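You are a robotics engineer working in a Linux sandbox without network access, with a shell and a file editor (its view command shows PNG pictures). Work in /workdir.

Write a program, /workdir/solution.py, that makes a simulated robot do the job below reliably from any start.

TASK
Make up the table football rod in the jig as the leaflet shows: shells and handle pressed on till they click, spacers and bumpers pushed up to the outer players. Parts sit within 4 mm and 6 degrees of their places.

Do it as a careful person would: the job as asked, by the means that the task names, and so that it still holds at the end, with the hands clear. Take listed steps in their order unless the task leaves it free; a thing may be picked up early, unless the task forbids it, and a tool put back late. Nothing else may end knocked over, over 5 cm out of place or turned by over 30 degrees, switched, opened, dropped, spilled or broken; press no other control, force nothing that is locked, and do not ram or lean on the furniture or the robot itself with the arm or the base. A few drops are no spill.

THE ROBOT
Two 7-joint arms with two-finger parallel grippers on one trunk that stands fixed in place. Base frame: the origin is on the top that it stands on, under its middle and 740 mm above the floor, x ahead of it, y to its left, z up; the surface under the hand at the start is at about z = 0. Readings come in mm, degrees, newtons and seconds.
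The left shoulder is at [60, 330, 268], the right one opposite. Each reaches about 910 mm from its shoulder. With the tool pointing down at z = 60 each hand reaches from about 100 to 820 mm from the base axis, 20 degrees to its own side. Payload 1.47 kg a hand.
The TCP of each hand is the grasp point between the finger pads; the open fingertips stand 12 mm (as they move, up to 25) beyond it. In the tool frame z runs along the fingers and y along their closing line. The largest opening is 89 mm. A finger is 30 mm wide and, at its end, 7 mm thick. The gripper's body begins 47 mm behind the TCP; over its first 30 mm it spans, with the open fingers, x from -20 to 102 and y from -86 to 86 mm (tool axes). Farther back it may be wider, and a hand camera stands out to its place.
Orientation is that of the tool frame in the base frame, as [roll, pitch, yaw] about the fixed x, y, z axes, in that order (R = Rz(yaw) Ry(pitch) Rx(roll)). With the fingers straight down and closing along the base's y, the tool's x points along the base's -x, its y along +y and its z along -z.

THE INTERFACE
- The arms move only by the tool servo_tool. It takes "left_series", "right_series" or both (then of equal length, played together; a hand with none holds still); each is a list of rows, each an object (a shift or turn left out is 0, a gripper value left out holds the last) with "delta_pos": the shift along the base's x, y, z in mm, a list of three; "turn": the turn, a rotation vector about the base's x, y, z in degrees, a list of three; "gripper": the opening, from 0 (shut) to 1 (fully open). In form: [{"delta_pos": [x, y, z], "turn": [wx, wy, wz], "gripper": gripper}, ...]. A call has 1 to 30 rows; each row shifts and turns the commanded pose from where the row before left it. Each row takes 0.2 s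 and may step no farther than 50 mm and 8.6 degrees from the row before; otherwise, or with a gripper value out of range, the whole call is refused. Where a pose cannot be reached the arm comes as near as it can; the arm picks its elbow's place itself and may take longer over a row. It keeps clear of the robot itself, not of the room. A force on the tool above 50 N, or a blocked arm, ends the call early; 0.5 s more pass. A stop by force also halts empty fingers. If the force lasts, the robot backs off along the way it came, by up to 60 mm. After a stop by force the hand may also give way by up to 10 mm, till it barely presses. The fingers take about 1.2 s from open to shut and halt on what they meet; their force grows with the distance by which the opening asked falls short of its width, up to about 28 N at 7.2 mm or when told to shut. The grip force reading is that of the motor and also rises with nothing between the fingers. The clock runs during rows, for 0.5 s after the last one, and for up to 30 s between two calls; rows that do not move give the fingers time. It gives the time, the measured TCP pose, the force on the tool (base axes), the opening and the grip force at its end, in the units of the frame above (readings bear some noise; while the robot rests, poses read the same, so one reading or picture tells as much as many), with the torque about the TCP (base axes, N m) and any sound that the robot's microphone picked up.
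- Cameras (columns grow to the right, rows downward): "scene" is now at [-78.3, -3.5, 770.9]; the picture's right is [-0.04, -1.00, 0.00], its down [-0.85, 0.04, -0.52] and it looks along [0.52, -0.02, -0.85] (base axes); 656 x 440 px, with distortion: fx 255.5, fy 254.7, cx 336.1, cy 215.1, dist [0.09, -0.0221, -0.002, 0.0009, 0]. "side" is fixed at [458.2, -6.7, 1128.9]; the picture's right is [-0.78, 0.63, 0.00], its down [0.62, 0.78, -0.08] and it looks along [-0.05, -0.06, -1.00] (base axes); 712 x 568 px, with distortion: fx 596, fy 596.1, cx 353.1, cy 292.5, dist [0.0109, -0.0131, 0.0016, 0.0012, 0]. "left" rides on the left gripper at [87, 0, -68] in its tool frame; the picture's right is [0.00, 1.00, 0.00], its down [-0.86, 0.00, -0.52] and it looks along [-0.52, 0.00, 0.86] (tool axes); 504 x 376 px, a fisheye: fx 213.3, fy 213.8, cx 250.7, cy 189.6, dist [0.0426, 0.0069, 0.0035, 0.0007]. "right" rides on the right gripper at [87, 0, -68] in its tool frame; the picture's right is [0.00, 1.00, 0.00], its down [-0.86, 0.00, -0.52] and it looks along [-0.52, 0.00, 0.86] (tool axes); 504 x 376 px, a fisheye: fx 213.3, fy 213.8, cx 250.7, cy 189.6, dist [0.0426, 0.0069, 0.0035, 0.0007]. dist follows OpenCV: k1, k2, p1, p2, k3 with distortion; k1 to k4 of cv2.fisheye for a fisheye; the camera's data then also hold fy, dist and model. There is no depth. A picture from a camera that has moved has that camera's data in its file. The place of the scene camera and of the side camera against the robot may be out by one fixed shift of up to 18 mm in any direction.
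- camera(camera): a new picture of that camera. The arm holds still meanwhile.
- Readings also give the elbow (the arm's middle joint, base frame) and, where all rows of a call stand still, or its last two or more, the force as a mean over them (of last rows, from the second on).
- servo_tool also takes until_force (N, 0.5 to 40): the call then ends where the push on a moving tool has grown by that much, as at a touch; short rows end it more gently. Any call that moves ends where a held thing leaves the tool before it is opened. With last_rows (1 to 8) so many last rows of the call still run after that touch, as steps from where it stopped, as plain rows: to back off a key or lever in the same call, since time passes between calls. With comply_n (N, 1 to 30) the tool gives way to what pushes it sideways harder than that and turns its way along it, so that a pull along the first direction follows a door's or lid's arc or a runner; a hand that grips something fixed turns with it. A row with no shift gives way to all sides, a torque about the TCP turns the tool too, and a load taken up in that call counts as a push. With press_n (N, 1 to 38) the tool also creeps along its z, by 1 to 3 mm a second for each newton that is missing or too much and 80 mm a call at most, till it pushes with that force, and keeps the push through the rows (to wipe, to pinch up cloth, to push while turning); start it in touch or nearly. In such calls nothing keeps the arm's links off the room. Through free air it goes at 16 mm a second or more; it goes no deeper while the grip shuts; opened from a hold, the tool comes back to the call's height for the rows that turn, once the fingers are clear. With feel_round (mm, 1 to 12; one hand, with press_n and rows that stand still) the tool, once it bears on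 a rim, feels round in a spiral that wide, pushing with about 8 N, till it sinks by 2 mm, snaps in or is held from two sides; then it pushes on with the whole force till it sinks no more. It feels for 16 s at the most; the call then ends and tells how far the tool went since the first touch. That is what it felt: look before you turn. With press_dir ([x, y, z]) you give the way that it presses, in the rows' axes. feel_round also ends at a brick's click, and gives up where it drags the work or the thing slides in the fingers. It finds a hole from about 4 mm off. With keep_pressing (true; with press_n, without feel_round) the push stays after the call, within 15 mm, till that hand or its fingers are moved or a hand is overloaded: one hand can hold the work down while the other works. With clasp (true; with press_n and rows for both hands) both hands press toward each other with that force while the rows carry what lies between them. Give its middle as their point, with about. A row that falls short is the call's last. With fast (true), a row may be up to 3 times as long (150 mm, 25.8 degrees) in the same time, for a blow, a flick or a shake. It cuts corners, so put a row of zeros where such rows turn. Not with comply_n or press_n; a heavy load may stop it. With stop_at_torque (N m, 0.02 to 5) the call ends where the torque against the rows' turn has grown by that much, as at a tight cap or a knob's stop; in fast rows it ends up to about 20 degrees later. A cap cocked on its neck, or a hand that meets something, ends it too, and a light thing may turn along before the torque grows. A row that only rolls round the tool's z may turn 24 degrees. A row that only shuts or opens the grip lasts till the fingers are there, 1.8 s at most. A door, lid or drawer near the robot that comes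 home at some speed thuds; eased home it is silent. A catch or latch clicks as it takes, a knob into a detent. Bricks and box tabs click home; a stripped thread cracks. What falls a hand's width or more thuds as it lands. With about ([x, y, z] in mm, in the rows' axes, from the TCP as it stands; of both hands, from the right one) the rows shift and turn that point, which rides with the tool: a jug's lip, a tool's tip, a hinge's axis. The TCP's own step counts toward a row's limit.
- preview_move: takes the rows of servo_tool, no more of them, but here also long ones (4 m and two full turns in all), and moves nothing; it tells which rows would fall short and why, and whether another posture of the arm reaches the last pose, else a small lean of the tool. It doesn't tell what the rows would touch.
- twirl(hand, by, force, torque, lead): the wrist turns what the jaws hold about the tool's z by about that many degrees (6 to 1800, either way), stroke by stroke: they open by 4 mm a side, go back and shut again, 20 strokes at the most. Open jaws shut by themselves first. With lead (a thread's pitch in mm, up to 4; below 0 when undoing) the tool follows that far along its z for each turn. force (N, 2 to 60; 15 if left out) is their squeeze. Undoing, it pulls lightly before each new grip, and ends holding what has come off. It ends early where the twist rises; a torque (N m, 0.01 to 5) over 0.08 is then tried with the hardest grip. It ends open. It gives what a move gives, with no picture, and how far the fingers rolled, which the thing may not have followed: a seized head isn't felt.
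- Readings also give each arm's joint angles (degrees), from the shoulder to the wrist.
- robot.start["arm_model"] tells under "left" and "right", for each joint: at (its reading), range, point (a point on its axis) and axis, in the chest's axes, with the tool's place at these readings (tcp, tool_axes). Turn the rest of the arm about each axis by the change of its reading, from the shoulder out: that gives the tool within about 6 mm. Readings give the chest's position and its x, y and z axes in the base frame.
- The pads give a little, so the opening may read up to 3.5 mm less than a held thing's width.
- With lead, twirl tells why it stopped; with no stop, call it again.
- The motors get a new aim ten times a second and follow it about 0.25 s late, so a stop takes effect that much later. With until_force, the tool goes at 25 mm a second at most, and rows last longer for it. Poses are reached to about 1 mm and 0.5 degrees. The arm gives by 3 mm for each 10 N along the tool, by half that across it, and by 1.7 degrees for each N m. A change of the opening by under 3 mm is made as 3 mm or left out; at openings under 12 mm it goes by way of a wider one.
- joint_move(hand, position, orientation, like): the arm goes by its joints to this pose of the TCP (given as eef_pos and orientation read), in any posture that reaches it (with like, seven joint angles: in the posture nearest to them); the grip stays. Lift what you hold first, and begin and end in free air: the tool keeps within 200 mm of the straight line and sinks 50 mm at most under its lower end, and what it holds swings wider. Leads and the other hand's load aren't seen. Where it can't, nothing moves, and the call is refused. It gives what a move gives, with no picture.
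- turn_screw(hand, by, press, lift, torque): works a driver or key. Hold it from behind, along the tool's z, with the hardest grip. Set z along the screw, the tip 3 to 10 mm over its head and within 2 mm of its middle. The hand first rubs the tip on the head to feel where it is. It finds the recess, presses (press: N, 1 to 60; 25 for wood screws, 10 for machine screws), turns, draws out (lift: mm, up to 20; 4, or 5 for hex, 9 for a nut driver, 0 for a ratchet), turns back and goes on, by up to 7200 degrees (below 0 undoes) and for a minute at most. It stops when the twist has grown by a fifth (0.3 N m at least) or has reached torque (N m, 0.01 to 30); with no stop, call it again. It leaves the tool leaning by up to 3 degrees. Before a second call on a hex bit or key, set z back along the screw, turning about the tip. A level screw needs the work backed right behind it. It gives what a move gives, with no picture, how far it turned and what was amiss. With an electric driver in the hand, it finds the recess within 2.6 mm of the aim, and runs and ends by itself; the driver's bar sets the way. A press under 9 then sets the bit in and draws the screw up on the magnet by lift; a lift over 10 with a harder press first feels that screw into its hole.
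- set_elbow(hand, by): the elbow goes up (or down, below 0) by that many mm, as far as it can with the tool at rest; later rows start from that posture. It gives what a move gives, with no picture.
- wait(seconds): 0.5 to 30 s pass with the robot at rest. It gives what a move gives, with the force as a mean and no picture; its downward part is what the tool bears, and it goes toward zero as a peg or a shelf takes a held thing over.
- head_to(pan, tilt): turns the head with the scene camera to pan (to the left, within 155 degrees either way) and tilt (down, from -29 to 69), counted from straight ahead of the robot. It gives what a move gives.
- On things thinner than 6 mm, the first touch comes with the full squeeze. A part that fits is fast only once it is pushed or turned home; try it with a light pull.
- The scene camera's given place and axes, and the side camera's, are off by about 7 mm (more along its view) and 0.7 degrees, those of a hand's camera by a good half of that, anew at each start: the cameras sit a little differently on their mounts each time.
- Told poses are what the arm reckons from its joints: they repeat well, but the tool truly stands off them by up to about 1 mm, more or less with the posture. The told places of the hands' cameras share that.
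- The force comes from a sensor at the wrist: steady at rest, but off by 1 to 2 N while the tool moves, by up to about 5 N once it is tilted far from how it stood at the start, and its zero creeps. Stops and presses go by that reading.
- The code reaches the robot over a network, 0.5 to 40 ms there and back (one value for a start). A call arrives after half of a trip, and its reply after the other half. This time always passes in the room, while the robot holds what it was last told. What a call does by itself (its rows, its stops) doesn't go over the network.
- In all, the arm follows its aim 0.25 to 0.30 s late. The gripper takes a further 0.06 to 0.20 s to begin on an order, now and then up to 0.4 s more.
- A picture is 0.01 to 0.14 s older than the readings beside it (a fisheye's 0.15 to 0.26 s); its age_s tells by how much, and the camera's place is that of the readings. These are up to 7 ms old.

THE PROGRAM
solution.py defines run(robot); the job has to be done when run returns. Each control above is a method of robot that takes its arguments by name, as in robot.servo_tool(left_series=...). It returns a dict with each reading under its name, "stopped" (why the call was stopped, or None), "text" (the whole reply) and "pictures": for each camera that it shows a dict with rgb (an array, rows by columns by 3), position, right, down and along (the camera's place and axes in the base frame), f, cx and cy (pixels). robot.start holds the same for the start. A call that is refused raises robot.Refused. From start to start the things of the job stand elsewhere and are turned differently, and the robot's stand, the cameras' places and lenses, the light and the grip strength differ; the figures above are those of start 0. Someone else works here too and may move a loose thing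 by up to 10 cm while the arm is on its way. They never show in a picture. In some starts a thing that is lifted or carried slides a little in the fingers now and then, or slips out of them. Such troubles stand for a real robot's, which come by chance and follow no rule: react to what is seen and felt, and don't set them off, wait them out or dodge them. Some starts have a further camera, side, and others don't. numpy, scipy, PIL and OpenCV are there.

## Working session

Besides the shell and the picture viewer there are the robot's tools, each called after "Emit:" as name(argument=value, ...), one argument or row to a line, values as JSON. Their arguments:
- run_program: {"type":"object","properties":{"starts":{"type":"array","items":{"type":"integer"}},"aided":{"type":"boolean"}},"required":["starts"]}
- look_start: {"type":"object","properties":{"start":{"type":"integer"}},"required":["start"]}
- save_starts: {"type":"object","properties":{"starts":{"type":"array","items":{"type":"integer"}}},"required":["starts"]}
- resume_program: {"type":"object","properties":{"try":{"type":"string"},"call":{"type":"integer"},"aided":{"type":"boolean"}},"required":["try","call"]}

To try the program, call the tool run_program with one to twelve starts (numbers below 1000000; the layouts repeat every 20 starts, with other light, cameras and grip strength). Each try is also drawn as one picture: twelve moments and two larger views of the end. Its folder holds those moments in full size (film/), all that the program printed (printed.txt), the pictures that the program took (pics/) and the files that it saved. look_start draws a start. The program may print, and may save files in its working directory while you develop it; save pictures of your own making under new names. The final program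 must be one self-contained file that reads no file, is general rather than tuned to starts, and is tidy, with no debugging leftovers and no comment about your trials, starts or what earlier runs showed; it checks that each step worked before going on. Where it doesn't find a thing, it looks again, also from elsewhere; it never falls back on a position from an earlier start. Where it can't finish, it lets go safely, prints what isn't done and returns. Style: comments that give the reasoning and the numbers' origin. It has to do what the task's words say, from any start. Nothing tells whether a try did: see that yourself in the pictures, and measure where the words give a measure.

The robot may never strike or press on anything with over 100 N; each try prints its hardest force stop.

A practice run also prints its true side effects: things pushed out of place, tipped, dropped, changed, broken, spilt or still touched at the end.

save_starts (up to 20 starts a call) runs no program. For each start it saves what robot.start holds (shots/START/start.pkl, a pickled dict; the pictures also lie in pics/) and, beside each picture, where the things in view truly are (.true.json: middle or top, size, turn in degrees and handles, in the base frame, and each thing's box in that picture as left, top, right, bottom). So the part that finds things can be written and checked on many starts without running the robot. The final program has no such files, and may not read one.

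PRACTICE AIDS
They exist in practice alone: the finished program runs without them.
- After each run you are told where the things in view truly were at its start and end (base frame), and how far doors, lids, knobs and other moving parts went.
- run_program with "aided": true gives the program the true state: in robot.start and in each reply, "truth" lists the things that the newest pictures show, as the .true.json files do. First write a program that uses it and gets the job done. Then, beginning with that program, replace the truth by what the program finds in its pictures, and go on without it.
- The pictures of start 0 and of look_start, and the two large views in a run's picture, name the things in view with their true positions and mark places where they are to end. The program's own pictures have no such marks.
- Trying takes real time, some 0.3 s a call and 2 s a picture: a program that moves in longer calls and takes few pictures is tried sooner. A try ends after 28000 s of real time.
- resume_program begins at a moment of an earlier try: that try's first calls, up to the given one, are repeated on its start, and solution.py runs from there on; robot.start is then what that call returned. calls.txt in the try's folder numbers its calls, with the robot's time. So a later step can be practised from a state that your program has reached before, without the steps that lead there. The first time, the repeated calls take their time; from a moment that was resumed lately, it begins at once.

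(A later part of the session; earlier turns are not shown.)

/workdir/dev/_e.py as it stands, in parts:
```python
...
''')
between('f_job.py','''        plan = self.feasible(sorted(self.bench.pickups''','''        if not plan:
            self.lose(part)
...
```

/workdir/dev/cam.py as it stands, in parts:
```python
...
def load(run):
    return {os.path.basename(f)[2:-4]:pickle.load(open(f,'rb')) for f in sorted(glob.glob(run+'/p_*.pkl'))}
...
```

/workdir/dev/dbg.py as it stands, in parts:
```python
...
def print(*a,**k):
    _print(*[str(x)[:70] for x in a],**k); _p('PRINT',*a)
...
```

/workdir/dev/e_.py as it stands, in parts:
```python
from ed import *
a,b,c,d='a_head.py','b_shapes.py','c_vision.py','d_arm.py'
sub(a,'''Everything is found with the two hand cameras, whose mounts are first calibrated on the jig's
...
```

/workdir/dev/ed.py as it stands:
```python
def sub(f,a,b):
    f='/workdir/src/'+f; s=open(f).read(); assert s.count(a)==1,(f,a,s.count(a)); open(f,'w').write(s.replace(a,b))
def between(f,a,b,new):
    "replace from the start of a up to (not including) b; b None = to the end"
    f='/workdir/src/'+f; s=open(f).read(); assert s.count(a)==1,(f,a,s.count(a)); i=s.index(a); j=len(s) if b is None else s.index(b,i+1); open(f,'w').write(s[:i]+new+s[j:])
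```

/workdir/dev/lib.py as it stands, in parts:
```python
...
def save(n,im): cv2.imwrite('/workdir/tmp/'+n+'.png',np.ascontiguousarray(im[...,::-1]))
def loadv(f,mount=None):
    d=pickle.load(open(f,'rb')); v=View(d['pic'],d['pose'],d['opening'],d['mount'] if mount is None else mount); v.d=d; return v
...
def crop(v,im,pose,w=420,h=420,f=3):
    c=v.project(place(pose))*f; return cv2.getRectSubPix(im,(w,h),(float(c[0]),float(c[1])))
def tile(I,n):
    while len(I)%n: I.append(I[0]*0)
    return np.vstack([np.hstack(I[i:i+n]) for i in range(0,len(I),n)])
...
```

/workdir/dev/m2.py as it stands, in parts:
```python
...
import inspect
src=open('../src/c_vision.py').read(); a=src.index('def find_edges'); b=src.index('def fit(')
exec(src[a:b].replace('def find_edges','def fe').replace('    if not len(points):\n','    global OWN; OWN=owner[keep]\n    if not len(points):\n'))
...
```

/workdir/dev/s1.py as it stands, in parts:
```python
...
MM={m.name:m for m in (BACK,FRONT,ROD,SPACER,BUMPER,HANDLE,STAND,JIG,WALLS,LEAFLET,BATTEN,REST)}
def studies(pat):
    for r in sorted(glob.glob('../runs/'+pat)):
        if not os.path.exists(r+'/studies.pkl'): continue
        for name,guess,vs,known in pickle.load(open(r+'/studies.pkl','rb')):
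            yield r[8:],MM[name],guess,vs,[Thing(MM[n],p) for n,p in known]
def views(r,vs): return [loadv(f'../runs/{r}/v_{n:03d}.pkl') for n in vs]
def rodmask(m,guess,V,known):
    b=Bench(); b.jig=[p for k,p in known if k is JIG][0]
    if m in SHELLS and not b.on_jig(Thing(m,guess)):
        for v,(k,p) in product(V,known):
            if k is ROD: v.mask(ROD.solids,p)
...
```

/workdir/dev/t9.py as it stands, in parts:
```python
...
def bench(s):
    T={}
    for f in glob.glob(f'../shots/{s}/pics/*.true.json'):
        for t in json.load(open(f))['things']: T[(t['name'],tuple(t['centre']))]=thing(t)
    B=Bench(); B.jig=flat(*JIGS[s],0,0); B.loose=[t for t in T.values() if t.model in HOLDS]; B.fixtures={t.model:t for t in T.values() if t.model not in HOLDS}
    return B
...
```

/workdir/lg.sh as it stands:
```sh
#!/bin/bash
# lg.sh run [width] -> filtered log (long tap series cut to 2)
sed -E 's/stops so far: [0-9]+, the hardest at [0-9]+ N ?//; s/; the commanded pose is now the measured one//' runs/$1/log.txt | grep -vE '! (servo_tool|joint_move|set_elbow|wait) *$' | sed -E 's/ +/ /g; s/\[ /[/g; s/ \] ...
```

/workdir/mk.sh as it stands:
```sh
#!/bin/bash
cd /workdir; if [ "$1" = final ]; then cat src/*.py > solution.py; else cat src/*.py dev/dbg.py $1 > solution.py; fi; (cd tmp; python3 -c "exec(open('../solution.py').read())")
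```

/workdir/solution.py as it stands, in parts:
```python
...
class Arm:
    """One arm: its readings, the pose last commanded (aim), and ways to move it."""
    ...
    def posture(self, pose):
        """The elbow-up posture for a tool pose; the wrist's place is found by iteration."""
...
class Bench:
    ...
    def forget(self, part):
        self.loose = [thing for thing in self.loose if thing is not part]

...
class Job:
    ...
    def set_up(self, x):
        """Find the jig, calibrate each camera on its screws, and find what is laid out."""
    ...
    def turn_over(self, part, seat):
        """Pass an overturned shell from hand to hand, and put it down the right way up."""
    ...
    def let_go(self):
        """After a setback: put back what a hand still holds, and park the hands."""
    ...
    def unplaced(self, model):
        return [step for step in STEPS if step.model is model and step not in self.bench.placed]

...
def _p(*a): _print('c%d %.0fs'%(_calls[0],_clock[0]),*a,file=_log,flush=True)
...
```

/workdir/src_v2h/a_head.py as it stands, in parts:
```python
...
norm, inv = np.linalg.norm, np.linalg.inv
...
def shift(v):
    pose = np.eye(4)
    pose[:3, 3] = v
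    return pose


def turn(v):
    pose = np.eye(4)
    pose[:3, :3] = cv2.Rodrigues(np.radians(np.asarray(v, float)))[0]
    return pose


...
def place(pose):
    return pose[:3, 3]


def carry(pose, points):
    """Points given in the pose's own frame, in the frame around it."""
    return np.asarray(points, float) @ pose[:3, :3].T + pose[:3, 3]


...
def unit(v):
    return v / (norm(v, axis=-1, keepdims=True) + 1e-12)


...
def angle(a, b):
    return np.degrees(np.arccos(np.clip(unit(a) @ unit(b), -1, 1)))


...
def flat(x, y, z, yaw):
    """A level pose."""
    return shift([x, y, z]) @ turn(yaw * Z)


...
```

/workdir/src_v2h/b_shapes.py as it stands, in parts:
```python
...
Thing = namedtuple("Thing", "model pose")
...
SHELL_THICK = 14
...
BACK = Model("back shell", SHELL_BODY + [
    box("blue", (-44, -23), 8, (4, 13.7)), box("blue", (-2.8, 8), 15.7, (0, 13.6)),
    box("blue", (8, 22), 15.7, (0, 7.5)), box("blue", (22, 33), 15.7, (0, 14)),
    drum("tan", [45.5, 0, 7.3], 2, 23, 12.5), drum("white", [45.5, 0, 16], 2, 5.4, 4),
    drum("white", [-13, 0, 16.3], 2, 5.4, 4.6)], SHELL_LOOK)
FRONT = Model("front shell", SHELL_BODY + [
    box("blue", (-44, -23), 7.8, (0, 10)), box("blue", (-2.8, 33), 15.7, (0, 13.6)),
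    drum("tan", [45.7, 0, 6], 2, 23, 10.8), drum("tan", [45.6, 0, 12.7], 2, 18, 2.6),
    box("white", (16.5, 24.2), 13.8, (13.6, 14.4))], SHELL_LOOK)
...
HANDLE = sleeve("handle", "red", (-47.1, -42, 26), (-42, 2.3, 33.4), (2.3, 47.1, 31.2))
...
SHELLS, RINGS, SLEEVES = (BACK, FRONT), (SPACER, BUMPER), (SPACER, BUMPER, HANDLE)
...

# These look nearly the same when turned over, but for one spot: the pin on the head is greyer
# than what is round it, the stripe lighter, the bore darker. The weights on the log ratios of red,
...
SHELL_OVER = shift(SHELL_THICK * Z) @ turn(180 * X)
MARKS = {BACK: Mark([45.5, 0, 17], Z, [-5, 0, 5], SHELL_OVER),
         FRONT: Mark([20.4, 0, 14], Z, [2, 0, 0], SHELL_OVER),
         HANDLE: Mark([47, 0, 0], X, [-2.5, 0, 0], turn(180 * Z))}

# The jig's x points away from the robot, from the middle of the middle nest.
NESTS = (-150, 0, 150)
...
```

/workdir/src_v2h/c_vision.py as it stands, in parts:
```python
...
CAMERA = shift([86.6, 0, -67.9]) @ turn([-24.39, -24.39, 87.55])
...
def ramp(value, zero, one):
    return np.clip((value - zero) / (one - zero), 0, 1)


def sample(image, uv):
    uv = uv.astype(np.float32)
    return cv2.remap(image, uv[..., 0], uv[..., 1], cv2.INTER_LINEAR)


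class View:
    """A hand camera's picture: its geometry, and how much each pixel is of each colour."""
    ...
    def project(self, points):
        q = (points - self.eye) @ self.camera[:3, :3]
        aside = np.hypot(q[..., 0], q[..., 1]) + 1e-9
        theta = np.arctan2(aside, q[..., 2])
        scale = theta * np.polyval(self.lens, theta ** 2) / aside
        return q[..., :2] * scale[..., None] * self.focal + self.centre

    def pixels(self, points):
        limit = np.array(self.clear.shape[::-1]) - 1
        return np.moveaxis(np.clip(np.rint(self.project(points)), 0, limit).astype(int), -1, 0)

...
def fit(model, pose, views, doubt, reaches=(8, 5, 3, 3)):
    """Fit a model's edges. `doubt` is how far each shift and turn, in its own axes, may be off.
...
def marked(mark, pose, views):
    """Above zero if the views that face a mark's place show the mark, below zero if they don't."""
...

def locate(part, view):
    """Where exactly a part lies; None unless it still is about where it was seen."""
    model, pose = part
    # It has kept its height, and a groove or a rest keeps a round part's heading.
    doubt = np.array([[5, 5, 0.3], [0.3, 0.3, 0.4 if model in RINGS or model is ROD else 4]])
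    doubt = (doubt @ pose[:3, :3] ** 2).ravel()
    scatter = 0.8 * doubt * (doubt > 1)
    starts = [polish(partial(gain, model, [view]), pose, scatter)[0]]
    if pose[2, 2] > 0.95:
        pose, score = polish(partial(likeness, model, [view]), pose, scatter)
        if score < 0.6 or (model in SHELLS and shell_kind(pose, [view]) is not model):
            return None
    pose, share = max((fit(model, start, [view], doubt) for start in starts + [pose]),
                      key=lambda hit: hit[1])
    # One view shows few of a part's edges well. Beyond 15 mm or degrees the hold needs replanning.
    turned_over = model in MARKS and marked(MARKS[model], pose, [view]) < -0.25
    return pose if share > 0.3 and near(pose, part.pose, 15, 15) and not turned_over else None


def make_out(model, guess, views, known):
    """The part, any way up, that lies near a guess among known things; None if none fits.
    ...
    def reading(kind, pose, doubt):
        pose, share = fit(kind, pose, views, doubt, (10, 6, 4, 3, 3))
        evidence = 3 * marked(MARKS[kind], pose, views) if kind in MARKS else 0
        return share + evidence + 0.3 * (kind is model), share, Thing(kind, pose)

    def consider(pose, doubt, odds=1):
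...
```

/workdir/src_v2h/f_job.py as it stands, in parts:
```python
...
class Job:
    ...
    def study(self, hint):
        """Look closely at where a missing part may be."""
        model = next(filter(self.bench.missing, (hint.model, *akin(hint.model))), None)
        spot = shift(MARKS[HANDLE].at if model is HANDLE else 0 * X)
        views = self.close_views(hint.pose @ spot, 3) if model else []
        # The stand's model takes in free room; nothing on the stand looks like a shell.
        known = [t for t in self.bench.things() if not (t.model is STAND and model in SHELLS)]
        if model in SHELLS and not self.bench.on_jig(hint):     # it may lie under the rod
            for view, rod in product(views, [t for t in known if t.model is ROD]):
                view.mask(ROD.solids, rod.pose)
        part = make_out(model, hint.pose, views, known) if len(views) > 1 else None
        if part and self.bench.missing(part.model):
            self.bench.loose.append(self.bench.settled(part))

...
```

```bash
cd /workdir; ./lg.sh 042_start237 | head -30; cd dev; cat > w1.py <<'EOF'
from lib import *
from PIL import Image
mounts={}
for f in sorted(glob.glob('../runs/042_start237/v_*.pkl')):
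    d=pickle.load(open(f,'rb')); mounts[d['hand']]=d['mount']
def loadj(run,name,opening=89,mount=None):
    d=json.load(open(f'../runs/{run}/pics/{name}.json')); d['rgb']=np.array(Image.open(f'../runs/{run}/pics/{name}.png').convert('RGB'))
    C=shift(d['position']); C[:3,:3]=Rotation.from_matrix(np.c_[d['right'],d['down'],d['along']]).as_matrix()
    v=View(d,C@inv(CAMERA),opening,mounts[name.split('_')[1]] if mount is None else mount); v.d={'pic':d}; return v
if __name__=='__main__':
    print(mounts)
    N=['185_left','195_left','197_left','200_left','205_left','214_left']
    V=[loadj('041_start237',n,o) for n,o in zip(N,(45,89,89,89,40,25))]
    T=flat(152,583,0,112+90)
    I=[]
    for n,v in zip(N,V):
        print(n,'marked',marked(MARKS[BACK],T,[v]),marked(MARKS[BACK],T@SHELL_OVER,[v]),marked(MARKS[FRONT],T,[v]))
        im=cv2.resize(v.d['pic']['rgb'],None,fx=3,fy=3,interpolation=cv2.INTER_CUBIC)
        I.append(crop(v,im,T) if n!='214_left' else cv2.resize(v.d['pic']['rgb'],(420,420)))
    save('a',tile(I,3))
    print('locate',locate(Thing(BACK,T),V[0]))
    o=make_out(BACK,T,V[1:4],[]); print(o.model.name,o.pose)
EOF
python3 w1.py
```

```text
c104 seen lea bat rod fr[226 -236]/-51:1.00 fr[397 -184]/102:0.99 fr[345 -391]/154:0.99 ba[264 478]/-74:0.93 ba[154 582]/-159:0.93 ba[406 534]/173:0.9
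c120 STUDY handle [22, 23, 24] [456.1 183 26.5] -> ha [456.8 182.2 26.1] up [0 0 1] err [-0.2 0.2 -0.9] 0.4 tilt 89
c123 TAKE left back cost 30 w 31.6 [406.5 533.7 0] tw 173/0 -> [239.4 60.4 24] tw -0/0
c126 fit locate back [25] [2 -0.1 -0.4 0 0 0.4] share 1.00 pres 0.77 err [-2 0.5 -0.9] 0.2 tilt 0
c126 fit locate back [25] [-0.9 0.3 -0.4 0 0 1.9] share 1.00 pres 0.77 err [-2 0.5 -0.9] 0.2 tilt 0
c133 fit see_load back [26] [-1.3 -0.2 0.3 -0.1 0.1 -0.2] share 0.78 pres 0.67 err [-0.2 0.5 -0.2] 0.1 tilt 0
c135 feel lay l [0 0 -16] -> True went [-0.3 -0.4 -12] at [255 60.2 52.4] F [0.4 0.7 0.3] g 32.0
c143 fit inspect back [27, 28] [0.6 -0.1 -0.2 0.1 -0.9 -0.1] share 0.89 pres 0.74 err [-1.1 0.1 -0.7] -0.0 tilt 0
c146 TAKE left back cost 27 w 31.6 [154.2 582 0] tw -159/0 -> [239.4 210.4 24] tw -0/0
c150 fit locate back [29] [1.1 -0.3 -0.2 0 0 1.4] share 0.87 pres 0.71 err [-1.4 -0.6 -0.7] -0.1 tilt 0
c150 fit locate back [29] [-1.2 0.4 -0.2 0 0 2.2] share 0.87 pres 0.71 err [-1.4 -0.6 -0.7] -0.1 tilt 0
c154 ! servo_tool stopped in row 5 (left hand): the held thing left the tool
c154 openings 0.0 88.8
c154 PRINT Setback: stopped in row 5 (left hand): the held thing left the tool.
c168 STUDY back [30, 31, 32] [150.7 581.5 34.6] -> ba [146.6 580.5 -0.1] up [0 0 1] err [-0.3 -0.9 -0.6] 0.3 tilt 0
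c174 fit inspect back [33, 34] [0.8 0.2 -0.2 0 -0.8 0.3] share 0.86 pres 0.76 err [-0.9 0.4 -0.7] 0.4 tilt 0
c177 TAKE left back cost 27 w 31.6 [146.6 580.5 0] tw -163/0 -> [239.4 210.4 24] tw -0/0
c181 fit locate back [35] [1.5 -0.1 -0.1 0 0.1 0.3] share 0.95 pres 0.74 err [0.5 -0.4 -0.6] 0.2 tilt 0
c181 fit locate back [35] [-1.2 0.2 -0.1 0 0.1 2.3] share 0.95 pres 0.74 err [0.5 -0.4 -0.6] 0.2 tilt 0
c189 fit see_load back [36] [0.2 -0.4 0 -0.1 0.5 -0.4] share 0.84 pres 0.65 err [-0.6 -0.1 0.3] 0.4 tilt 0
c191 feel lay l [0 0 -16] -> True went [0.1 -0.5 -11.8] at [251.8 209.8 52.4] F [0 0.7 1.2] g 32.0
c199 fit inspect back [37, 38] [-0.1 -0.2 0.1 0 -0.7 -1] share 0.89 pres 0.73 err [-0.8 0.1 -0.4] 0.1 tilt 0
c202 TAKE left back cost 38 w 31.6 [264.2 477.6 0] tw -74/12 -> [239.4 360.4 24] tw -0/12
c206 fit locate back [39] [1 0.1 -0.1 0 0 -0.6] share 0.90 pres 0.71 err [-0.7 0 -0.6] -0.4 tilt 0
c206 fit locate back [39] [-0.9 0.4 -0.1 0 0 2.6] share 0.90 pres 0.71 err [-0.7 0 -0.6] -0.4 tilt 0
c213 fit see_load back [40] [0.2 -0.5 0.3 0.1 0 -0.1] share 0.79 pres 0.55 err [-0.4 -0.3 -0.1] 0.2 tilt 0
c215 feel lay l [0 0 -16] -> True went [0.3 -0.3 -12.2] at [256.3 360 54.5] F [-0.1 0.3 1] g 32.0
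c222 fit inspect back [41, 42] [0.5 -0.5 0.3 0.1 0 0.1] share 0.84 pres 0.72 err [-0.3 -0.3 -0.2] 0.1 tilt 0
c226 TAKE right front cost 21 w 31.6 [344.5 -390.9 0] tw -26/0 -> [358.2 -344.4 0] tw -90/0
c238 fit locate front [43] [-2.7 0.3 0.3 0 0 0.8] share 0.88 pres 0.70 err [-0.6 0.7 0.5] -0.3 tilt 0
{'left': array([-4.78, -0.29, -1.47,  0.11,  0.13, -0.22]), 'right': array([ 0.21, -0.05,  2.32, -0.18, -0.03, -0.14])}
185_left marked -0.40533650802584337 0.0 -0.3699591230316063
195_left marked 0.23460654653084975 0.0 -0.3667160045817124
197_left marked -0.26489644929788625 0.0 -0.2857060792722389
200_left marked -0.430397546196403 0.0 -0.411973750560909
205_left marked 0.0 0.0 0.0
214_left marked 0.0 0.0 0.0
locate None
back shell [[ -0.92  -0.4   -0.03 100.05]
 [ -0.4    0.92   0.03 581.51]
 [  0.01   0.03  -1.    13.46]
 [  0.     0.     0.     1.  ]]
```

View /workdir/tmp/a.png

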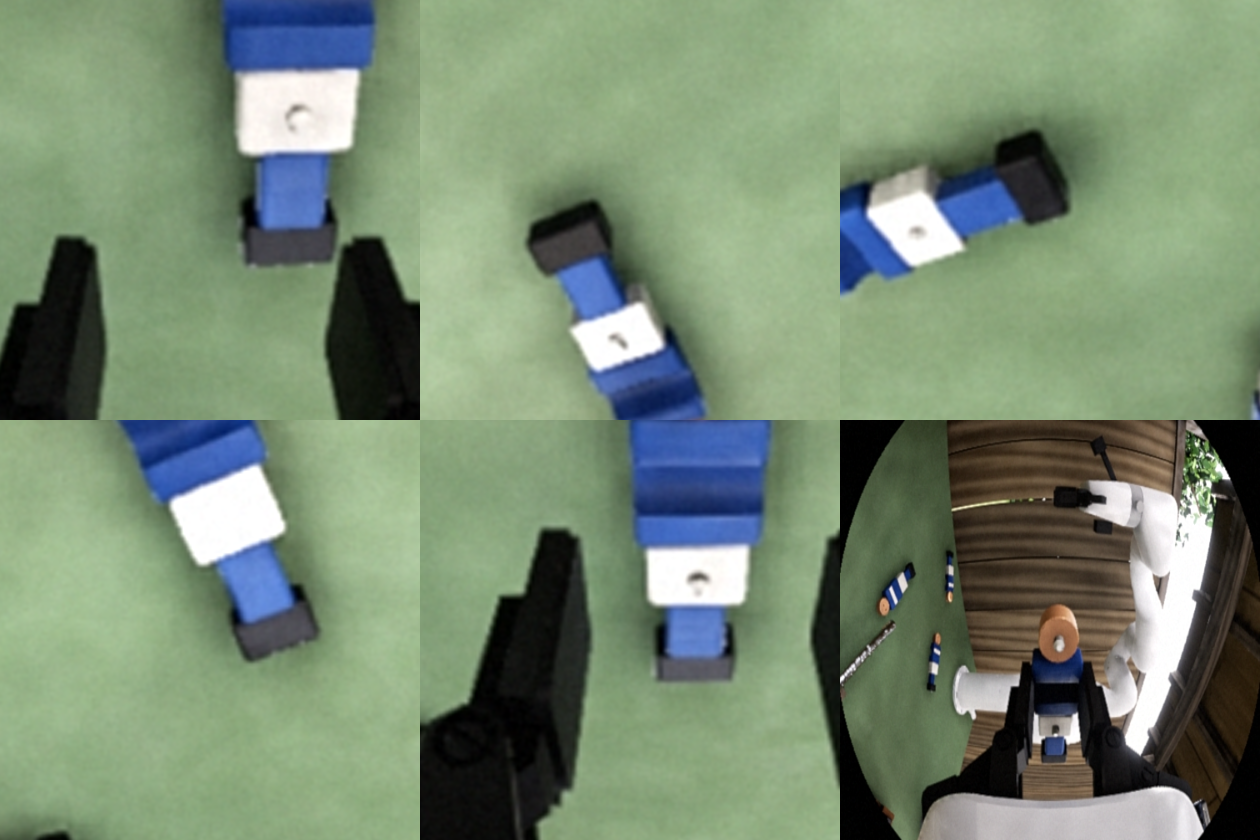

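```bash
cd /workdir/dev; cat > w2.py <<'EOF'
from w1 import *
N=['195_left','197_left','200_left','205_left']
V=[loadj('041_start237',n,o) for n,o in zip(N,(89,89,89,40))]
T=flat(100,581.5,0,203.5)
T,share=fit(BACK,T,V[:3],2*np.array([1,1,1,3,2,2]),(10,6,4,3,3)); print(T,share)
O,s2=fit(BACK,T@SHELL_OVER,V[:3],2*np.array([1,1,1,3,2,2]),(10,6,4,3,3)); print(O,s2)
I=[]
for n,v in zip(N,V):
    mark=MARKS[BACK]
    ring = [carry(turn(a * mark.facing), 9.5 * Y) for a in range(0, 360, 30)]
    pts=carry(T, mark.at + np.vstack([0 * Y, ring]))
    rgb=sample(v.rgb, v.project(pts)[None])[0]
    print(n,'marked',marked(mark,T,[v]),marked(mark,O,[v]),(np.log(rgb+.01)@mark.weights).round(1),rgb[0],rgb[1])
    im=cv2.resize(v.d['pic']['rgb'],None,fx=6,fy=6,interpolation=cv2.INTER_CUBIC)
    for p in v.project(pts): cv2.circle(im,tuple(np.int32((p+.5)*6)),2,(255,0,255),-1)
    I.append(crop(v,im,T@shift(mark.at),300,300,6))
save('a',tile(I,4))
EOF
python3 w2.py
```

```text
[[ -0.92   0.4    0.02  99.93]
 [ -0.4   -0.92  -0.01 581.73]
 [  0.01  -0.01   1.    -0.44]
 [  0.     0.     0.     1.  ]] 0.8884892086330936
[[ -0.92  -0.4   -0.03 100.04]
 [ -0.4    0.92   0.03 581.5 ]
 [  0.01   0.04  -1.    13.47]
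 [  0.     0.     0.     1.  ]] 0.8441011235955056
195_left marked -0.28488659247249887 0.0 [-2.  -2.  -2.2 -2.2 -2.1 -1.9 -1.5 -1.3 -1.2 -1.2 -1.3 -1.4 -1.7] [0.59 0.52 0.39] [1.32 1.17 0.88]
197_left marked -0.0010021964471107433 0.0 [-0.3 -1.2 -1.3 -1.6 -1.6 -1.7 -1.8 -1.8 -1.7 -1.3 -1.1 -1.1 -1.1] [1.4  1.43 1.3 ] [0.88 0.98 0.69]
200_left marked 0.21012543173832118 0.0 [-0.5 -2.  -2.  -2.1 -2.1 -2.1 -2.2 -2.  -1.8 -1.5 -1.7 -1.9 -2. ] [1.09 1.09 0.98] [1.39 1.23 0.93]
205_left marked 0.2363932139793659 0.0 [-0.4 -1.9 -2.  -1.6 -0.1 -1.1 -1.8 -2.  -2.  -2.  -2.2 -2.3 -2.2] [1.16 1.17 1.07] [1.47 1.29 1.  ]
```

View /workdir/tmp/a.png

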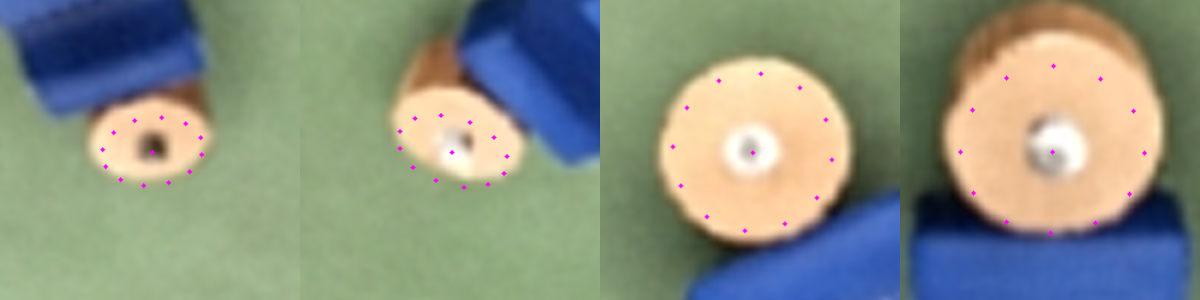

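```bash
cd /workdir/dev; cat ds.py | head -20; cat > w3.py <<'EOF'
# collect study readings for shells: all four hypotheses at the true place
from s1 import *
out=[]
for r,m,guess,vs,known in studies(sys.argv[1]):
    if m not in SHELLS: continue
    D=[pickle.load(open(f'../runs/{r}/v_{n:03d}.pkl','rb')) for n in vs]
    T=[x for d in D for x in (d['truth'] or []) if 'shell' in x['name']]
    if not T: continue
    x=min(T,key=lambda x:norm((x['centre']-place(guess))[:2]))
    if norm((x['centre']-place(guess))[:2])>90: continue
    if x['tilt']>100 or len(sys.argv)>2: print(r,vs,x['name'],x['centre'],x['yaw'],x['tilt'])
EOF
python3 w3.py '0[234]*'
```

```text
# data set of fits with the truth
from lib import *
M={m.name:m for m in (BACK,FRONT,ROD,SPACER,BUMPER,HANDLE)}
KEY={BACK:'back',FRONT:'front',ROD:'steel',SPACER:'spacer',BUMPER:'bumper',HANDLE:'handle'}
CEN={ROD:[-32.5,0,0],BACK:[0,0,9.5],FRONT:[0,0,7.2]}
def true_pose(m,p,truth):
    c0=np.array(CEN.get(m,[0,0,0.])); c=carry(p,c0)
    T=[x for x in truth if KEY[m] in x['name']]
    if not T: return None,None
    x=min(T,key=lambda x:norm(x['centre']-c)); q=p.copy()
    if m in SHELLS: q=flat(0,0,0,x['yaw']+90)
    q[:3,3]=x['centre']-q[:3,:3]@c0
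    return q,x
def build(pat='014_*'):
    MT=pickle.load(open('../tmp/mounts.pkl','rb')); D=[]
    for r in sorted(glob.glob('../runs/'+pat)):
        s=int(r.split('start')[1]); prev=None
        for who,name,pose,vs,res,share in pickle.load(open(r+'/fits.pkl','rb')):
            f=f'{r}/v_{vs[-1]:03d}.pkl'; d=pickle.load(open(f,'rb')); m=M[name]
            q,x=true_pose(m,pose,d['truth'])
021_start36 [66, 67, 68] player back shell [140.0, 110.0, 34.0] 90.0 180
021_start36 [75, 76, 77] player back shell [140.0, 110.0, 34.0] 90.0 180
021_start36 [88, 89, 90] player back shell [140.0, 110.0, 34.0] 90.0 180
021_start36 [107, 108, 109] player back shell [140.0, 110.0, 34.0] 90.0 180
021_start36 [119, 120, 121] player back shell [140.0, 110.0, 34.0] 90.0 180
021_start36 [132, 133, 134] player back shell [140.0, 110.0, 34.0] 90.0 180
021_start36 [138, 139, 140] player back shell [140.0, 110.0, 34.0] 90.0 180
021_start36 [146, 147, 148] player back shell [140.0, 110.0, 34.0] 90.0 180
021_start36 [155, 156, 157] player back shell [140.0, 110.0, 34.0] 90.0 180
021_start36 [168, 169, 170] player back shell [140.0, 110.0, 34.0] 90.0 180
021_start36 [187, 188, 189] player back shell [140.0, 110.0, 34.0] 90.0 180
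021_start36 [196, 197, 198] player back shell [140.0, 110.0, 34.0] 90.0 180
021_start36 [209, 210, 211] player back shell [140.0, 110.0, 34.0] 90.0 180
021_start36 [228, 229, 230] player back shell [140.0, 110.0, 34.0] 90.0 180
021_start36 [240, 241, 242] player back shell [140.0, 110.0, 34.0] 90.0 180
027_start57 [45, 46, 47] player back shell [136.0, 625.0, 10.0] -119.0 179
032_start68 [48, 49, 50] player back shell [239.0, 121.0, 10.0] 120.0 170
032_start72 [41, 42, 43] player back shell [287.0, 296.0, 9.0] -21.0 161
032_start72 [44, 45, 46] player back shell [287.0, 296.0, 9.0] -21.0 161
032_start72 [47, 48, 49] player back shell [287.0, 296.0, 9.0] -21.0 161
032_start72 [50, 51, 52] player back shell [287.0, 296.0, 9.0] -21.0 161
032_start72 [53, 54, 55] player back shell [287.0, 296.0, 9.0] -21.0 161
032_start72 [56, 57, 58] player back shell [287.0, 296.0, 9.0] -21.0 161
032_start72 [59, 60, 61] player back shell [287.0, 296.0, 9.0] -21.0 161
032_start72 [62, 63, 64] player back shell [287.0, 296.0, 9.0] -21.0 161
032_start72 [65, 66, 67] player back shell [287.0, 296.0, 9.0] -21.0 161
032_start72 [68, 69, 70] player back shell [287.0, 296.0, 9.0] -21.0 161
032_start72 [71, 72, 73] player back shell [287.0, 296.0, 9.0] -21.0 161
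032_start72 [74, 75, 76] player back shell [287.0, 296.0, 9.0] -21.0 161
032_start72 [77, 78, 79] player back shell [287.0, 296.0, 9.0] -21.0 161
032_start72 [80, 81, 82] player back shell [287.0, 296.0, 9.0] -21.0 161
032_start72 [83, 84, 85] player back shell [287.0, 296.0, 9.0] -21.0 161
032_start72 [86, 87, 88] player back shell [287.0, 296.0, 9.0] -21.0 161
032_start72 [89, 90, 91] player back shell [287.0, 296.0, 9.0] -21.0 161
032_start72 [92, 93, 94] player back shell [287.0, 296.0, 9.0] -21.0 161
033_start72 [22, 23, 24] player back shell [287.0, 296.0, 9.0] -21.0 161
034_start81 [30, 31, 32] player back shell [178.0, -29.0, 22.0] 115.0 180
034_start81 [42, 43, 44] player back shell [157.0, 185.0, 9.0] 129.0 161
034_start82 [39, 40, 41] player back shell [124.0, 222.0, 9.0] 129.0 161
034_start84 [35, 36, 37] player back shell [310.0, -157.0, 20.0] 148.0 170
034_start84 [39, 40, 41] player back shell [310.0, -156.0, 20.0] 148.0 170
034_start84 [43, 44, 45] player back shell [310.0, -155.0, 20.0] 147.0 170
034_start84 [47, 48, 49] player back shell [310.0, -155.0, 20.0] 148.0 170
034_start84 [51, 52, 53] player back shell [310.0, -155.0, 20.0] 148.0 170
034_start84 [55, 56, 57] player back shell [311.0, -155.0, 20.0] 148.0 172
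034_start84 [59, 60, 61] player back shell [312.0, -155.0, 20.0] 146.0 172
034_start84 [63, 64, 65] player back shell [313.0, -155.0, 20.0] 145.0 172
034_start86 [30, 31, 32] player back shell [200.0, 292.0, 9.0] -115.0 161
034_start87 [65, 66, 67] player front shell [430.0, -369.0, 12.0] 66.0 171
034_start87 [74, 75, 76] player front shell [282.0, -434.0, 7.0] 121.0 180
034_start93 [26, 27, 28] player back shell [230.0, -54.0, 22.0] 130.0 180
034_start93 [35, 36, 37] player back shell [230.0, -54.0, 22.0] 130.0 180
034_start98 [30, 31, 32] player back shell [276.0, 68.0, 20.0] -14.0 163
```

```bash
cd /workdir/dev; cat > w4.py <<'EOF'
# for each shell study near a true shell: the true reading (pose+kind) by make_out, cached for tests of the marks
from s1 import *
import multiprocessing as mp
jobs=[];seen=set()
for r,m,guess,vs,known in studies('0[234]*'):
    if m not in SHELLS or r.startswith('021'): continue
    D=[pickle.load(open(f'../runs/{r}/v_{n:03d}.pkl','rb')) for n in vs]
    T=[x for d in D for x in (d['truth'] or []) if 'shell' in x['name']]
    if not T: continue
    x=min(T,key=lambda x:norm((x['centre']-place(guess))[:2]))
    key=(r,tuple(np.round(np.array(x['centre'])/6)),round(x['tilt']/20))
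    if norm((x['centre']-place(guess))[:2])>90 or key in seen: continue
    if any(k in SHELLS and norm(carry(p,[0,0,8])-x['centre'])<12 for k,p in known): continue
    seen.add(key); jobs.append((r,m.name,guess,vs,[(k.name,p) for k,p in known],x))
def one(j):
    r,name,guess,vs,known,x=j; m=MM[name]; known=[Thing(MM[n],p) for n,p in known]
    V=views(r,vs); rodmask(m,guess,V,known); o=make_out(m,guess,V,known)
    return j,(None if o is None else (o.model.name,o.pose))
if __name__=='__main__':
    print(len(jobs))
    with mp.Pool(2) as p: R=p.map(one,jobs,1)
    pickle.dump(R,open('../tmp/shell_studies.pkl','wb'))
    for j,o in R:
        x=j[-1]
        if o is None or o[0] not in x['name'] or abs(angle(o[1][:3,2],Z)-x['tilt'])>15: print(j[0],j[3],x['name'],x['centre'],x['tilt'],o and (o[0],angle(o[1][:3,2],Z).round()))
EOF
time python3 w4.py
```

```text
122
027_start56 [108, 109, 110] player front shell [370.0, -637.0, 7.0] 0 None
032_start60 [30, 31, 32] player back shell [228.0, 111.0, 22.0] 14 None
034_start93 [26, 27, 28] player back shell [230.0, -54.0, 22.0] 180 None
037_start94 [31, 32, 33] player back shell [142.0, 338.0, 10.0] 0 None
real	3m5.543s
user	6m6.509s
sys	0m0.912s
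```

```bash
cd /workdir/dev; cat > w5.py <<'EOF'
from s1 import *
R=pickle.load(open('../tmp/shell_studies.pkl','rb'))
rows={}
for j,o in R:
    if o is None: continue
    x=j[-1]; cls=(o[0][:2],'over' if x['tilt']>140 else 'up' if x['tilt']<40 else 'edge')
    rows.setdefault(cls,[]).append((j,o))
print({k:len(v) for k,v in rows.items()})
I=[]
for cls in [('ba','over'),('fr','over'),('fr','up'),('ba','up')]:
    L=[]
    for j,o in rows[cls][:: max(1,len(rows[cls])//8)][:8]:
        for v in views(j[0],j[3]):
            im=cv2.resize(v.d['pic']['rgb'],None,fx=2.5,fy=2.5,interpolation=cv2.INTER_CUBIC)
            L.append(crop(v,im,o[1]@shift([42,0,7]),110,110,2.5))
    L=L[:24]
    while len(L)%12: L.append(L[0]*0)
    I+=L
save('a',tile(I,12))
EOF
python3 w5.py
```

```text
{('fr', 'up'): 51, ('ba', 'up'): 48, ('fr', 'edge'): 3, ('ba', 'over'): 11, ('ba', 'edge'): 3, ('fr', 'over'): 2}
```

View /workdir/tmp/a.png

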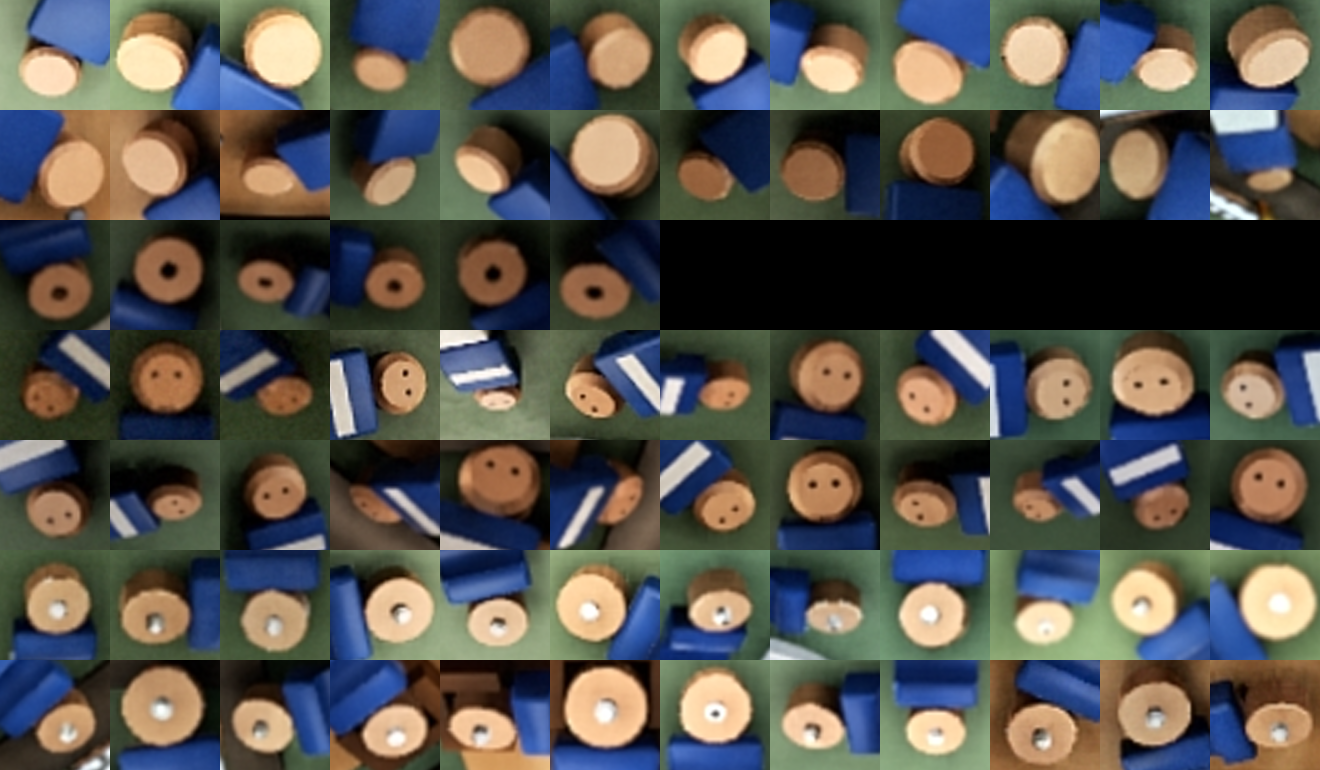

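```bash
cd /workdir/dev; cat > w6.py <<'EOF'
from s1 import *
import w1
R=pickle.load(open('../tmp/shell_studies.pkl','rb'))
D=[]   # class, pose of the hypothesis 'upright back', views
for j,o in R:
    if o is None: continue
    x=j[-1]; cls=o[0][:2]+('over' if x['tilt']>140 else 'up' if x['tilt']<40 else 'edge')
    if 'edge' in cls: continue
    V=views(j[0],j[3]); p=o[1]@(SHELL_OVER if 'over' in cls else np.eye(4))
    p,_=fit(BACK,p,V,2*np.array([1,1,1,3,2,2]),(10,6,4,3,3)); D.append((cls,p,V))
V=[w1.loadj('041_start237',n) for n in ['195_left','197_left','200_left']]
D.append(('237',fit(BACK,flat(100,581.5,0,203.5),V,2*np.array([1,1,1,3,2,2]),(10,6,4,3,3))[0],V))
out=[]
for cls,p,V in D:
    for i,v in enumerate(V):
        c=np.array([45.5,0,17.]); a=np.radians(np.arange(0,360,30)); U=np.c_[np.cos(a),np.sin(a),0*a]
        P=dict(c=c[None],r15=c+1.5*U[::2],r25=c+2.5*U[::2],ring=c+9.5*U,low=c+7.5*U-3*Z)
        S={k:np.log(sample(v.rgb,v.project(carry(p,q))[None])[0]+.01) for k,q in P.items()}
        u,w=v.pixels(carry(p,P['ring'])); f=unit(v.eye-carry(p,c))@p[:3,2]*v.clear[w,u].min()
        out.append((cls,len(out)-i,f,S))
pickle.dump(out,open('../tmp/pins.pkl','wb'))
EOF
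python3 w6.py; cat > w7.py <<'EOF'
import pickle,numpy as np
np.set_printoptions(precision=2,suppress=True,linewidth=200)
O=pickle.load(open('../tmp/pins.pkl','rb'))
def feat(S,w,inner,ring): return (np.vstack([S[k] for k in inner])@w).max()-np.median(S[ring]@w)
for w,inner,ring in [([-5,0,5],['c'],'ring'),([-5,0,5],['c','r25'],'ring'),([-5,0,5],['c','r25'],'low'),([0,0,5],['c','r25'],'low'),([-3,0,5],['c','r25'],'low'),([-3,0,5],['c','r15'],'low'),([-3,0,5],['c','r25'],'ring'),([-3,0,5],['c','r15'],'ring'),([-2,0,5],['c','r15'],'ring')]:
    print(w,inner,ring)
    for cls in ['baup','237','baover','frover','frup']:
        F=np.array([feat(S,np.array(w),inner,ring) for c,n,f,S in O if c==cls and f>.3])
        print('   %-7s'%cls,len(F),F if len(F)<7 else np.percentile(F,[0,3,10,50,90,97,100]))
EOF
python3 w7.py
```

```text
[-5, 0, 5] ['c'] ring
   baup    144 [-3.41  0.74  1.25  2.07  3.12  3.5   4.16]
   237     3 [-0.42  1.11  1.49]
   baover  32 [-1.38 -1.01 -0.8  -0.07  0.39  0.49  0.55]
   frover  6 [-3.08 -2.7  -0.75 -0.89 -2.62 -0.77]
   frup    151 [-3.76 -1.96 -1.38 -0.16  0.55  0.85  1.36]
[-5, 0, 5] ['c', 'r25'] ring
   baup    144 [-1.62  0.88  1.28  2.19  3.18  3.53  4.23]
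   237     3 [0.03 1.11 1.66]
   baover  32 [-1.32 -0.72 -0.53  0.01  0.41  0.58  0.63]
   frover  6 [-0.14  0.14 -0.61 -0.17  0.09 -0.09]
   frup    151 [-1.39 -1.13 -0.94  0.03  0.73  1.    1.39]
[-5, 0, 5] ['c', 'r25'] low
   baup    144 [0.8  1.26 1.59 2.37 3.31 3.57 4.16]
   237     3 [0.37 1.34 1.88]
   baover  32 [-0.14 -0.11 -0.05  0.04  0.13  0.32  0.68]
   frover  6 [0.24 0.36 0.06 0.06 0.38 0.3 ]
   frup    151 [-0.4  -0.2  -0.1   0.07  0.35  0.75  1.31]
[0, 0, 5] ['c', 'r25'] low
   baup    144 [0.39 0.93 1.64 2.62 4.2  4.98 6.35]
   237     3 [-0.95  1.35  1.88]
   baover  32 [-0.17 -0.12 -0.05  0.08  0.17  0.4   1.62]
   frover  6 [ 0.12  0.15  0.29 -0.16  0.06  0.42]
   frup    151 [-0.63 -0.15 -0.06  0.18  0.59  0.87  1.22]
[-3, 0, 5] ['c', 'r25'] low
   baup    144 [0.62 1.13 1.56 2.43 3.6  4.07 4.82]
   237     3 [-0.2   1.35  1.88]
   baover  32 [-0.17 -0.12 -0.05  0.05  0.14  0.26  1.12]
   frover  6 [ 0.2   0.19  0.15 -0.04  0.25  0.35]
   frup    151 [-0.26 -0.2  -0.07  0.12  0.4   0.71  0.97]
[-3, 0, 5] ['c', 'r15'] low
   baup    144 [0.68 1.   1.63 2.47 3.61 4.29 5.03]
   237     3 [-0.6   1.35  2.01]
   baover  32 [-0.2  -0.17 -0.11  0.01  0.11  0.19  0.85]
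   frover  6 [-0.55 -0.35  0.07 -0.23 -0.89  0.21]
   frup    151 [-0.43 -0.28 -0.12  0.1   0.31  0.51  0.93]
[-3, 0, 5] ['c', 'r25'] ring
   baup    144 [-1.66  1.25  1.61  2.51  3.7   4.8   5.45]
   237     3 [-0.05  1.54  1.67]
   baover  32 [-0.67 -0.35  0.15  0.52  1.19  1.27  1.31]
   frover  6 [0.18 0.26 0.01 0.08 0.1  0.34]
   frup    151 [-0.65 -0.32  0.02  0.76  1.72  2.05  2.32]
[-3, 0, 5] ['c', 'r15'] ring
   baup    144 [-2.58  1.2   1.64  2.54  3.79  4.86  5.45]
   237     3 [-0.45  1.54  1.79]
   baover  32 [-0.67 -0.34  0.08  0.43  1.17  1.25  1.26]
   frover  6 [-0.56 -0.28 -0.08 -0.11 -1.04  0.2 ]
   frup    151 [-1.2  -0.5  -0.11  0.76  1.72  2.07  2.54]
[-2, 0, 5] ['c', 'r15'] ring
   baup    144 [-2.72  1.24  1.72  2.73  4.23  5.33  6.31]
   237     3 [-0.81  1.63  1.79]
   baover  32 [-0.37 -0.11  0.19  0.67  1.62  1.73  1.85]
   frover  6 [-0.71 -0.27  0.44 -0.24 -1.33  0.22]
   frup    151 [-1.2  -0.18  0.34  1.32  2.43  2.75  3.21]
```

```bash
cd /workdir/dev; cat > /tmp/e1.py <<'EOF'
from ed import *
between('b_shapes.py','# These look nearly the same when turned over','# The jig\'s x points away','''def circle(middle, axis, radius):
    return np.array([middle + carry(turn(a * axis), radius * Y) for a in range(0, 360, 30)])


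# These look nearly the same when turned over, but for one spot: the pin on the head is greyer
# than what is round it, the stripe lighter, the bore darker. The weights on the log ratios of red,
# green and blue make each spot read 2.5 to 3. The pin mirrors the room, so only part of it is grey.
Mark = namedtuple("Mark", "spot surround facing weights turned_over")
SHELL_OVER = shift(SHELL_THICK * Z) @ turn(180 * X)
MARKS = {
    BACK: Mark(circle([45.5, 0, 17], Z, 2.2), circle([45.5, 0, 14], Z, 7.5), Z, [-7, 0, 7],
               SHELL_OVER),
    FRONT: Mark([[20.4, 0, 14]], circle([20.4, 0, 14], Z, 9.5), Z, [2, 0, 0], SHELL_OVER),
    HANDLE: Mark([[47, 0, 0]], circle([47, 0, 0], X, 9.5), X, [-2.5, 0, 0], turn(180 * Z))}

''')
between('c_vision.py','    ring = [carry(turn(a * mark.facing)','def locate(','''    points, n, evidence = carry(pose, np.vstack([mark.spot, mark.surround])), len(mark.spot), 0
    for view in views:
        u, v = view.pixels(points)
        light = np.log(sample(view.rgb, view.project(points)[None])[0] + 0.01) @ mark.weights
        facing = unit(view.eye - points[0]) @ pose[:3, :3] @ mark.facing * view.clear[v, u].min()
        shown = ramp(light[:n].max() - np.median(light[n:]), 0, 2)
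        evidence += max(0, facing - 0.1) * (shown - 0.5)
    return evidence


''')
sub('c_vision.py','''        return share + evidence + 0.3 * (kind is model), share, Thing(kind, pose)
''','''        # When in doubt: the kind that is sought, and a shell has seldom turned over.
        likely = 0.3 * (kind is model) + 0.5 * (kind in SHELLS and pose[2, 2] > 0.7)
        return share + evidence + likely, share, Thing(kind, pose)
''')
sub('f_job.py','MARKS[HANDLE].at if','MARKS[HANDLE].spot[0] if')
EOF
PYTHONPATH=$PYTHONPATH:. python3 /tmp/e1.py; python3 w1.py | tail -6; time python3 w4.py; cat flipx.py drop3.py
```

```text
214_left marked 0.0 0.0 0.0
locate None
back shell [[ -0.92   0.4    0.02  99.9 ]
 [ -0.4   -0.92  -0.01 581.8 ]
 [  0.01  -0.02   1.    -0.41]
 [  0.     0.     0.     1.  ]]
122
027_start56 [108, 109, 110] player front shell [370.0, -637.0, 7.0] 0 None
032_start60 [30, 31, 32] player back shell [228.0, 111.0, 22.0] 14 None
034_start93 [26, 27, 28] player back shell [230.0, -54.0, 22.0] 180 None
037_start94 [31, 32, 33] player back shell [142.0, 338.0, 10.0] 0 None

# ---- practice only: turn the flipped shell over, and stop
def _work(self):
    self.let_go(); self.set_up(400); self.hints.clear(); COUNT[HANDLE]=0; COUNT[BACK]=1
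    self.bench.loose=[t for t in self.bench.loose if t.model is not BACK]; self.hints.append(Thing(BACK,flat(284,297,10,0)))
    for _ in range(4):
        try: self.let_go(); self.find_missing(); self.tidy(); self.lose(self.bench.loose[-1]); self.find_missing(); return
        except Trouble as t: print(t)
Job.work=_work

# ---- practice only: let shells fall on purpose, often tilted so that they turn over
_rng=[None]; _left=[4]
_hover=Job.hover
def _hv(self,arm,tool,height=28):
    if _rng[0] is None: _rng[0]=np.random.default_rng(int(abs(sum(arm.robot.start['left_eef_pos']))*10+arm.robot.start['pictures']['left']['f']*100))
    R=_rng[0]
    if arm.load and arm.load.model in SHELLS and _sys._getframe(1).f_code.co_name=='bring' and _left[0]>(2 if arm.load.model is BACK else 0) and R.random()<(.35 if arm.load.model is BACK else .6):
        _left[0]-=1
        rows=arm.rows_through(self.bench.route(arm,shift(height*Z)@tool),35)
        k=int(R.integers(1,len(rows)-2))
        if R.random()<.6:
            arm.play(rows[:k+1]); axis=(arm.pose@arm.load.pose)[:3,0]; at=place(arm.pose)
            for a in np.array([60,-60,45,-45])*R.choice([-1,1]):
                g=shift(at)@turn(a*axis)@shift(-at)@arm.pose
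                if arm.strain(g)<5 and arm_gap(arm,g,60,self.bench.things())>20 and arm.reaches([g]): arm.move(g); break
            rows=[{},{},{}]; k=0
        else: rows=[dict(r) for r in rows[:k+4]]
        rows[k]['gripper']=(arm.opening+20)/89
        _p('DROP',arm.load.model.name,'row',k)
        arm.play(rows[:-30])
        arm.note(arm.robot.servo_tool(**{arm.name+'_series':rows[-30:]})); arm.aim=arm.pose
        arm.play([{}]*5); arm.grip(0); arm.play([{}]*5)
        raise Trouble('dropped on purpose')
    _hover(self,arm,tool,height)
Job.hover=_hv
def print(*a,**k): _p('PRINT',*a); (_print(str(a[0])[:60],*a[1:]) if not str(a[0]).startswith('Setback') else 0)
_bring=Job.bring
def _br(self,step):
    if step.model is SPACER: self.leave(); raise SystemError('(planned stop: shells done)')
    _bring(self,step)
Job.bring=_br
real	2m59.174s
user	5m53.424s
sys	0m1.017s
```

```bash
cd /workdir; cat > dev/handx.py <<'EOF'

# ---- practice only: turn shells over on purpose, logging the right elbow
_el=open('elbow.txt','w'); _note2=Arm.note
def _no2(self,reply):
    _note2(self,reply)
    if self.name=='right':
        f=_sys._getframe(1); w=[]
        while f and len(w)<6: w.append(f.f_code.co_name); f=f.f_back
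        p=self.posture(self.pose)
        _print(_calls[0],'<'.join(x for x in w if x not in('play','move','_work','run')),place(self.pose).round(),'z',self.pose[:3,2].round(1),'el',self.elbow.round(),'model',p.elbow.round(),'q',np.round(self.joints),(reply['stopped'] or '')[:60],file=_el,flush=True)
Arm.note=_no2
def _work(self):
    self.let_go(); self.set_up(400); self.hints.clear()
    for model in (BACK,FRONT):
        part=[t for t in self.bench.loose if t.model is model][_WHICH]
        self.bench.forget(part); part=Thing(model,part.pose@SHELL_OVER); self.bench.loose.append(part)
        try: _p('HANDOVER',model.name); self.turn_over(part,self.bench.jig@self.unplaced(model)[0].seat)
        except Trouble as t: print('Setback',t); self.let_go()
_WHICH=0
Job.work=_work
EOF
./mk.sh dev/handx.py; cd dev; cat > w8.py <<'EOF'
from lib import *
MM={m.name:m for m in (BACK,FRONT,HANDLE)}
E={k:[] for k in MM}
for r in sorted(glob.glob('../runs/03[18]_*')+glob.glob('../runs/02[279]_*')):
    if not os.path.exists(r+'/fits.pkl'): continue
    last=None
    for who,name,pose,vs,res,share in pickle.load(open(r+'/fits.pkl','rb')):
        if who=='locate' and name in MM and share>.5 and vs!=last and res[2,2]>.9:
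            last=vs; E[name].append(marked(MARKS[MM[name]],res,[loadv(f'{r}/v_{vs[0]:03d}.pkl')]))
for k,e in E.items(): print(k,len(e),np.sort(e)[:8],np.median(e))
EOF
python3 w8.py
```

```text
back shell 185 [0.04 0.13 0.14 0.16 0.16 0.16 0.16 0.17] 0.40163382600838615
front shell 339 [0.18 0.21 0.22 0.22 0.24 0.24 0.24 0.25] 0.37465880936000073
handle 53 [0.   0.   0.   0.   0.   0.   0.06 0.07] 0.10170499144564095
```

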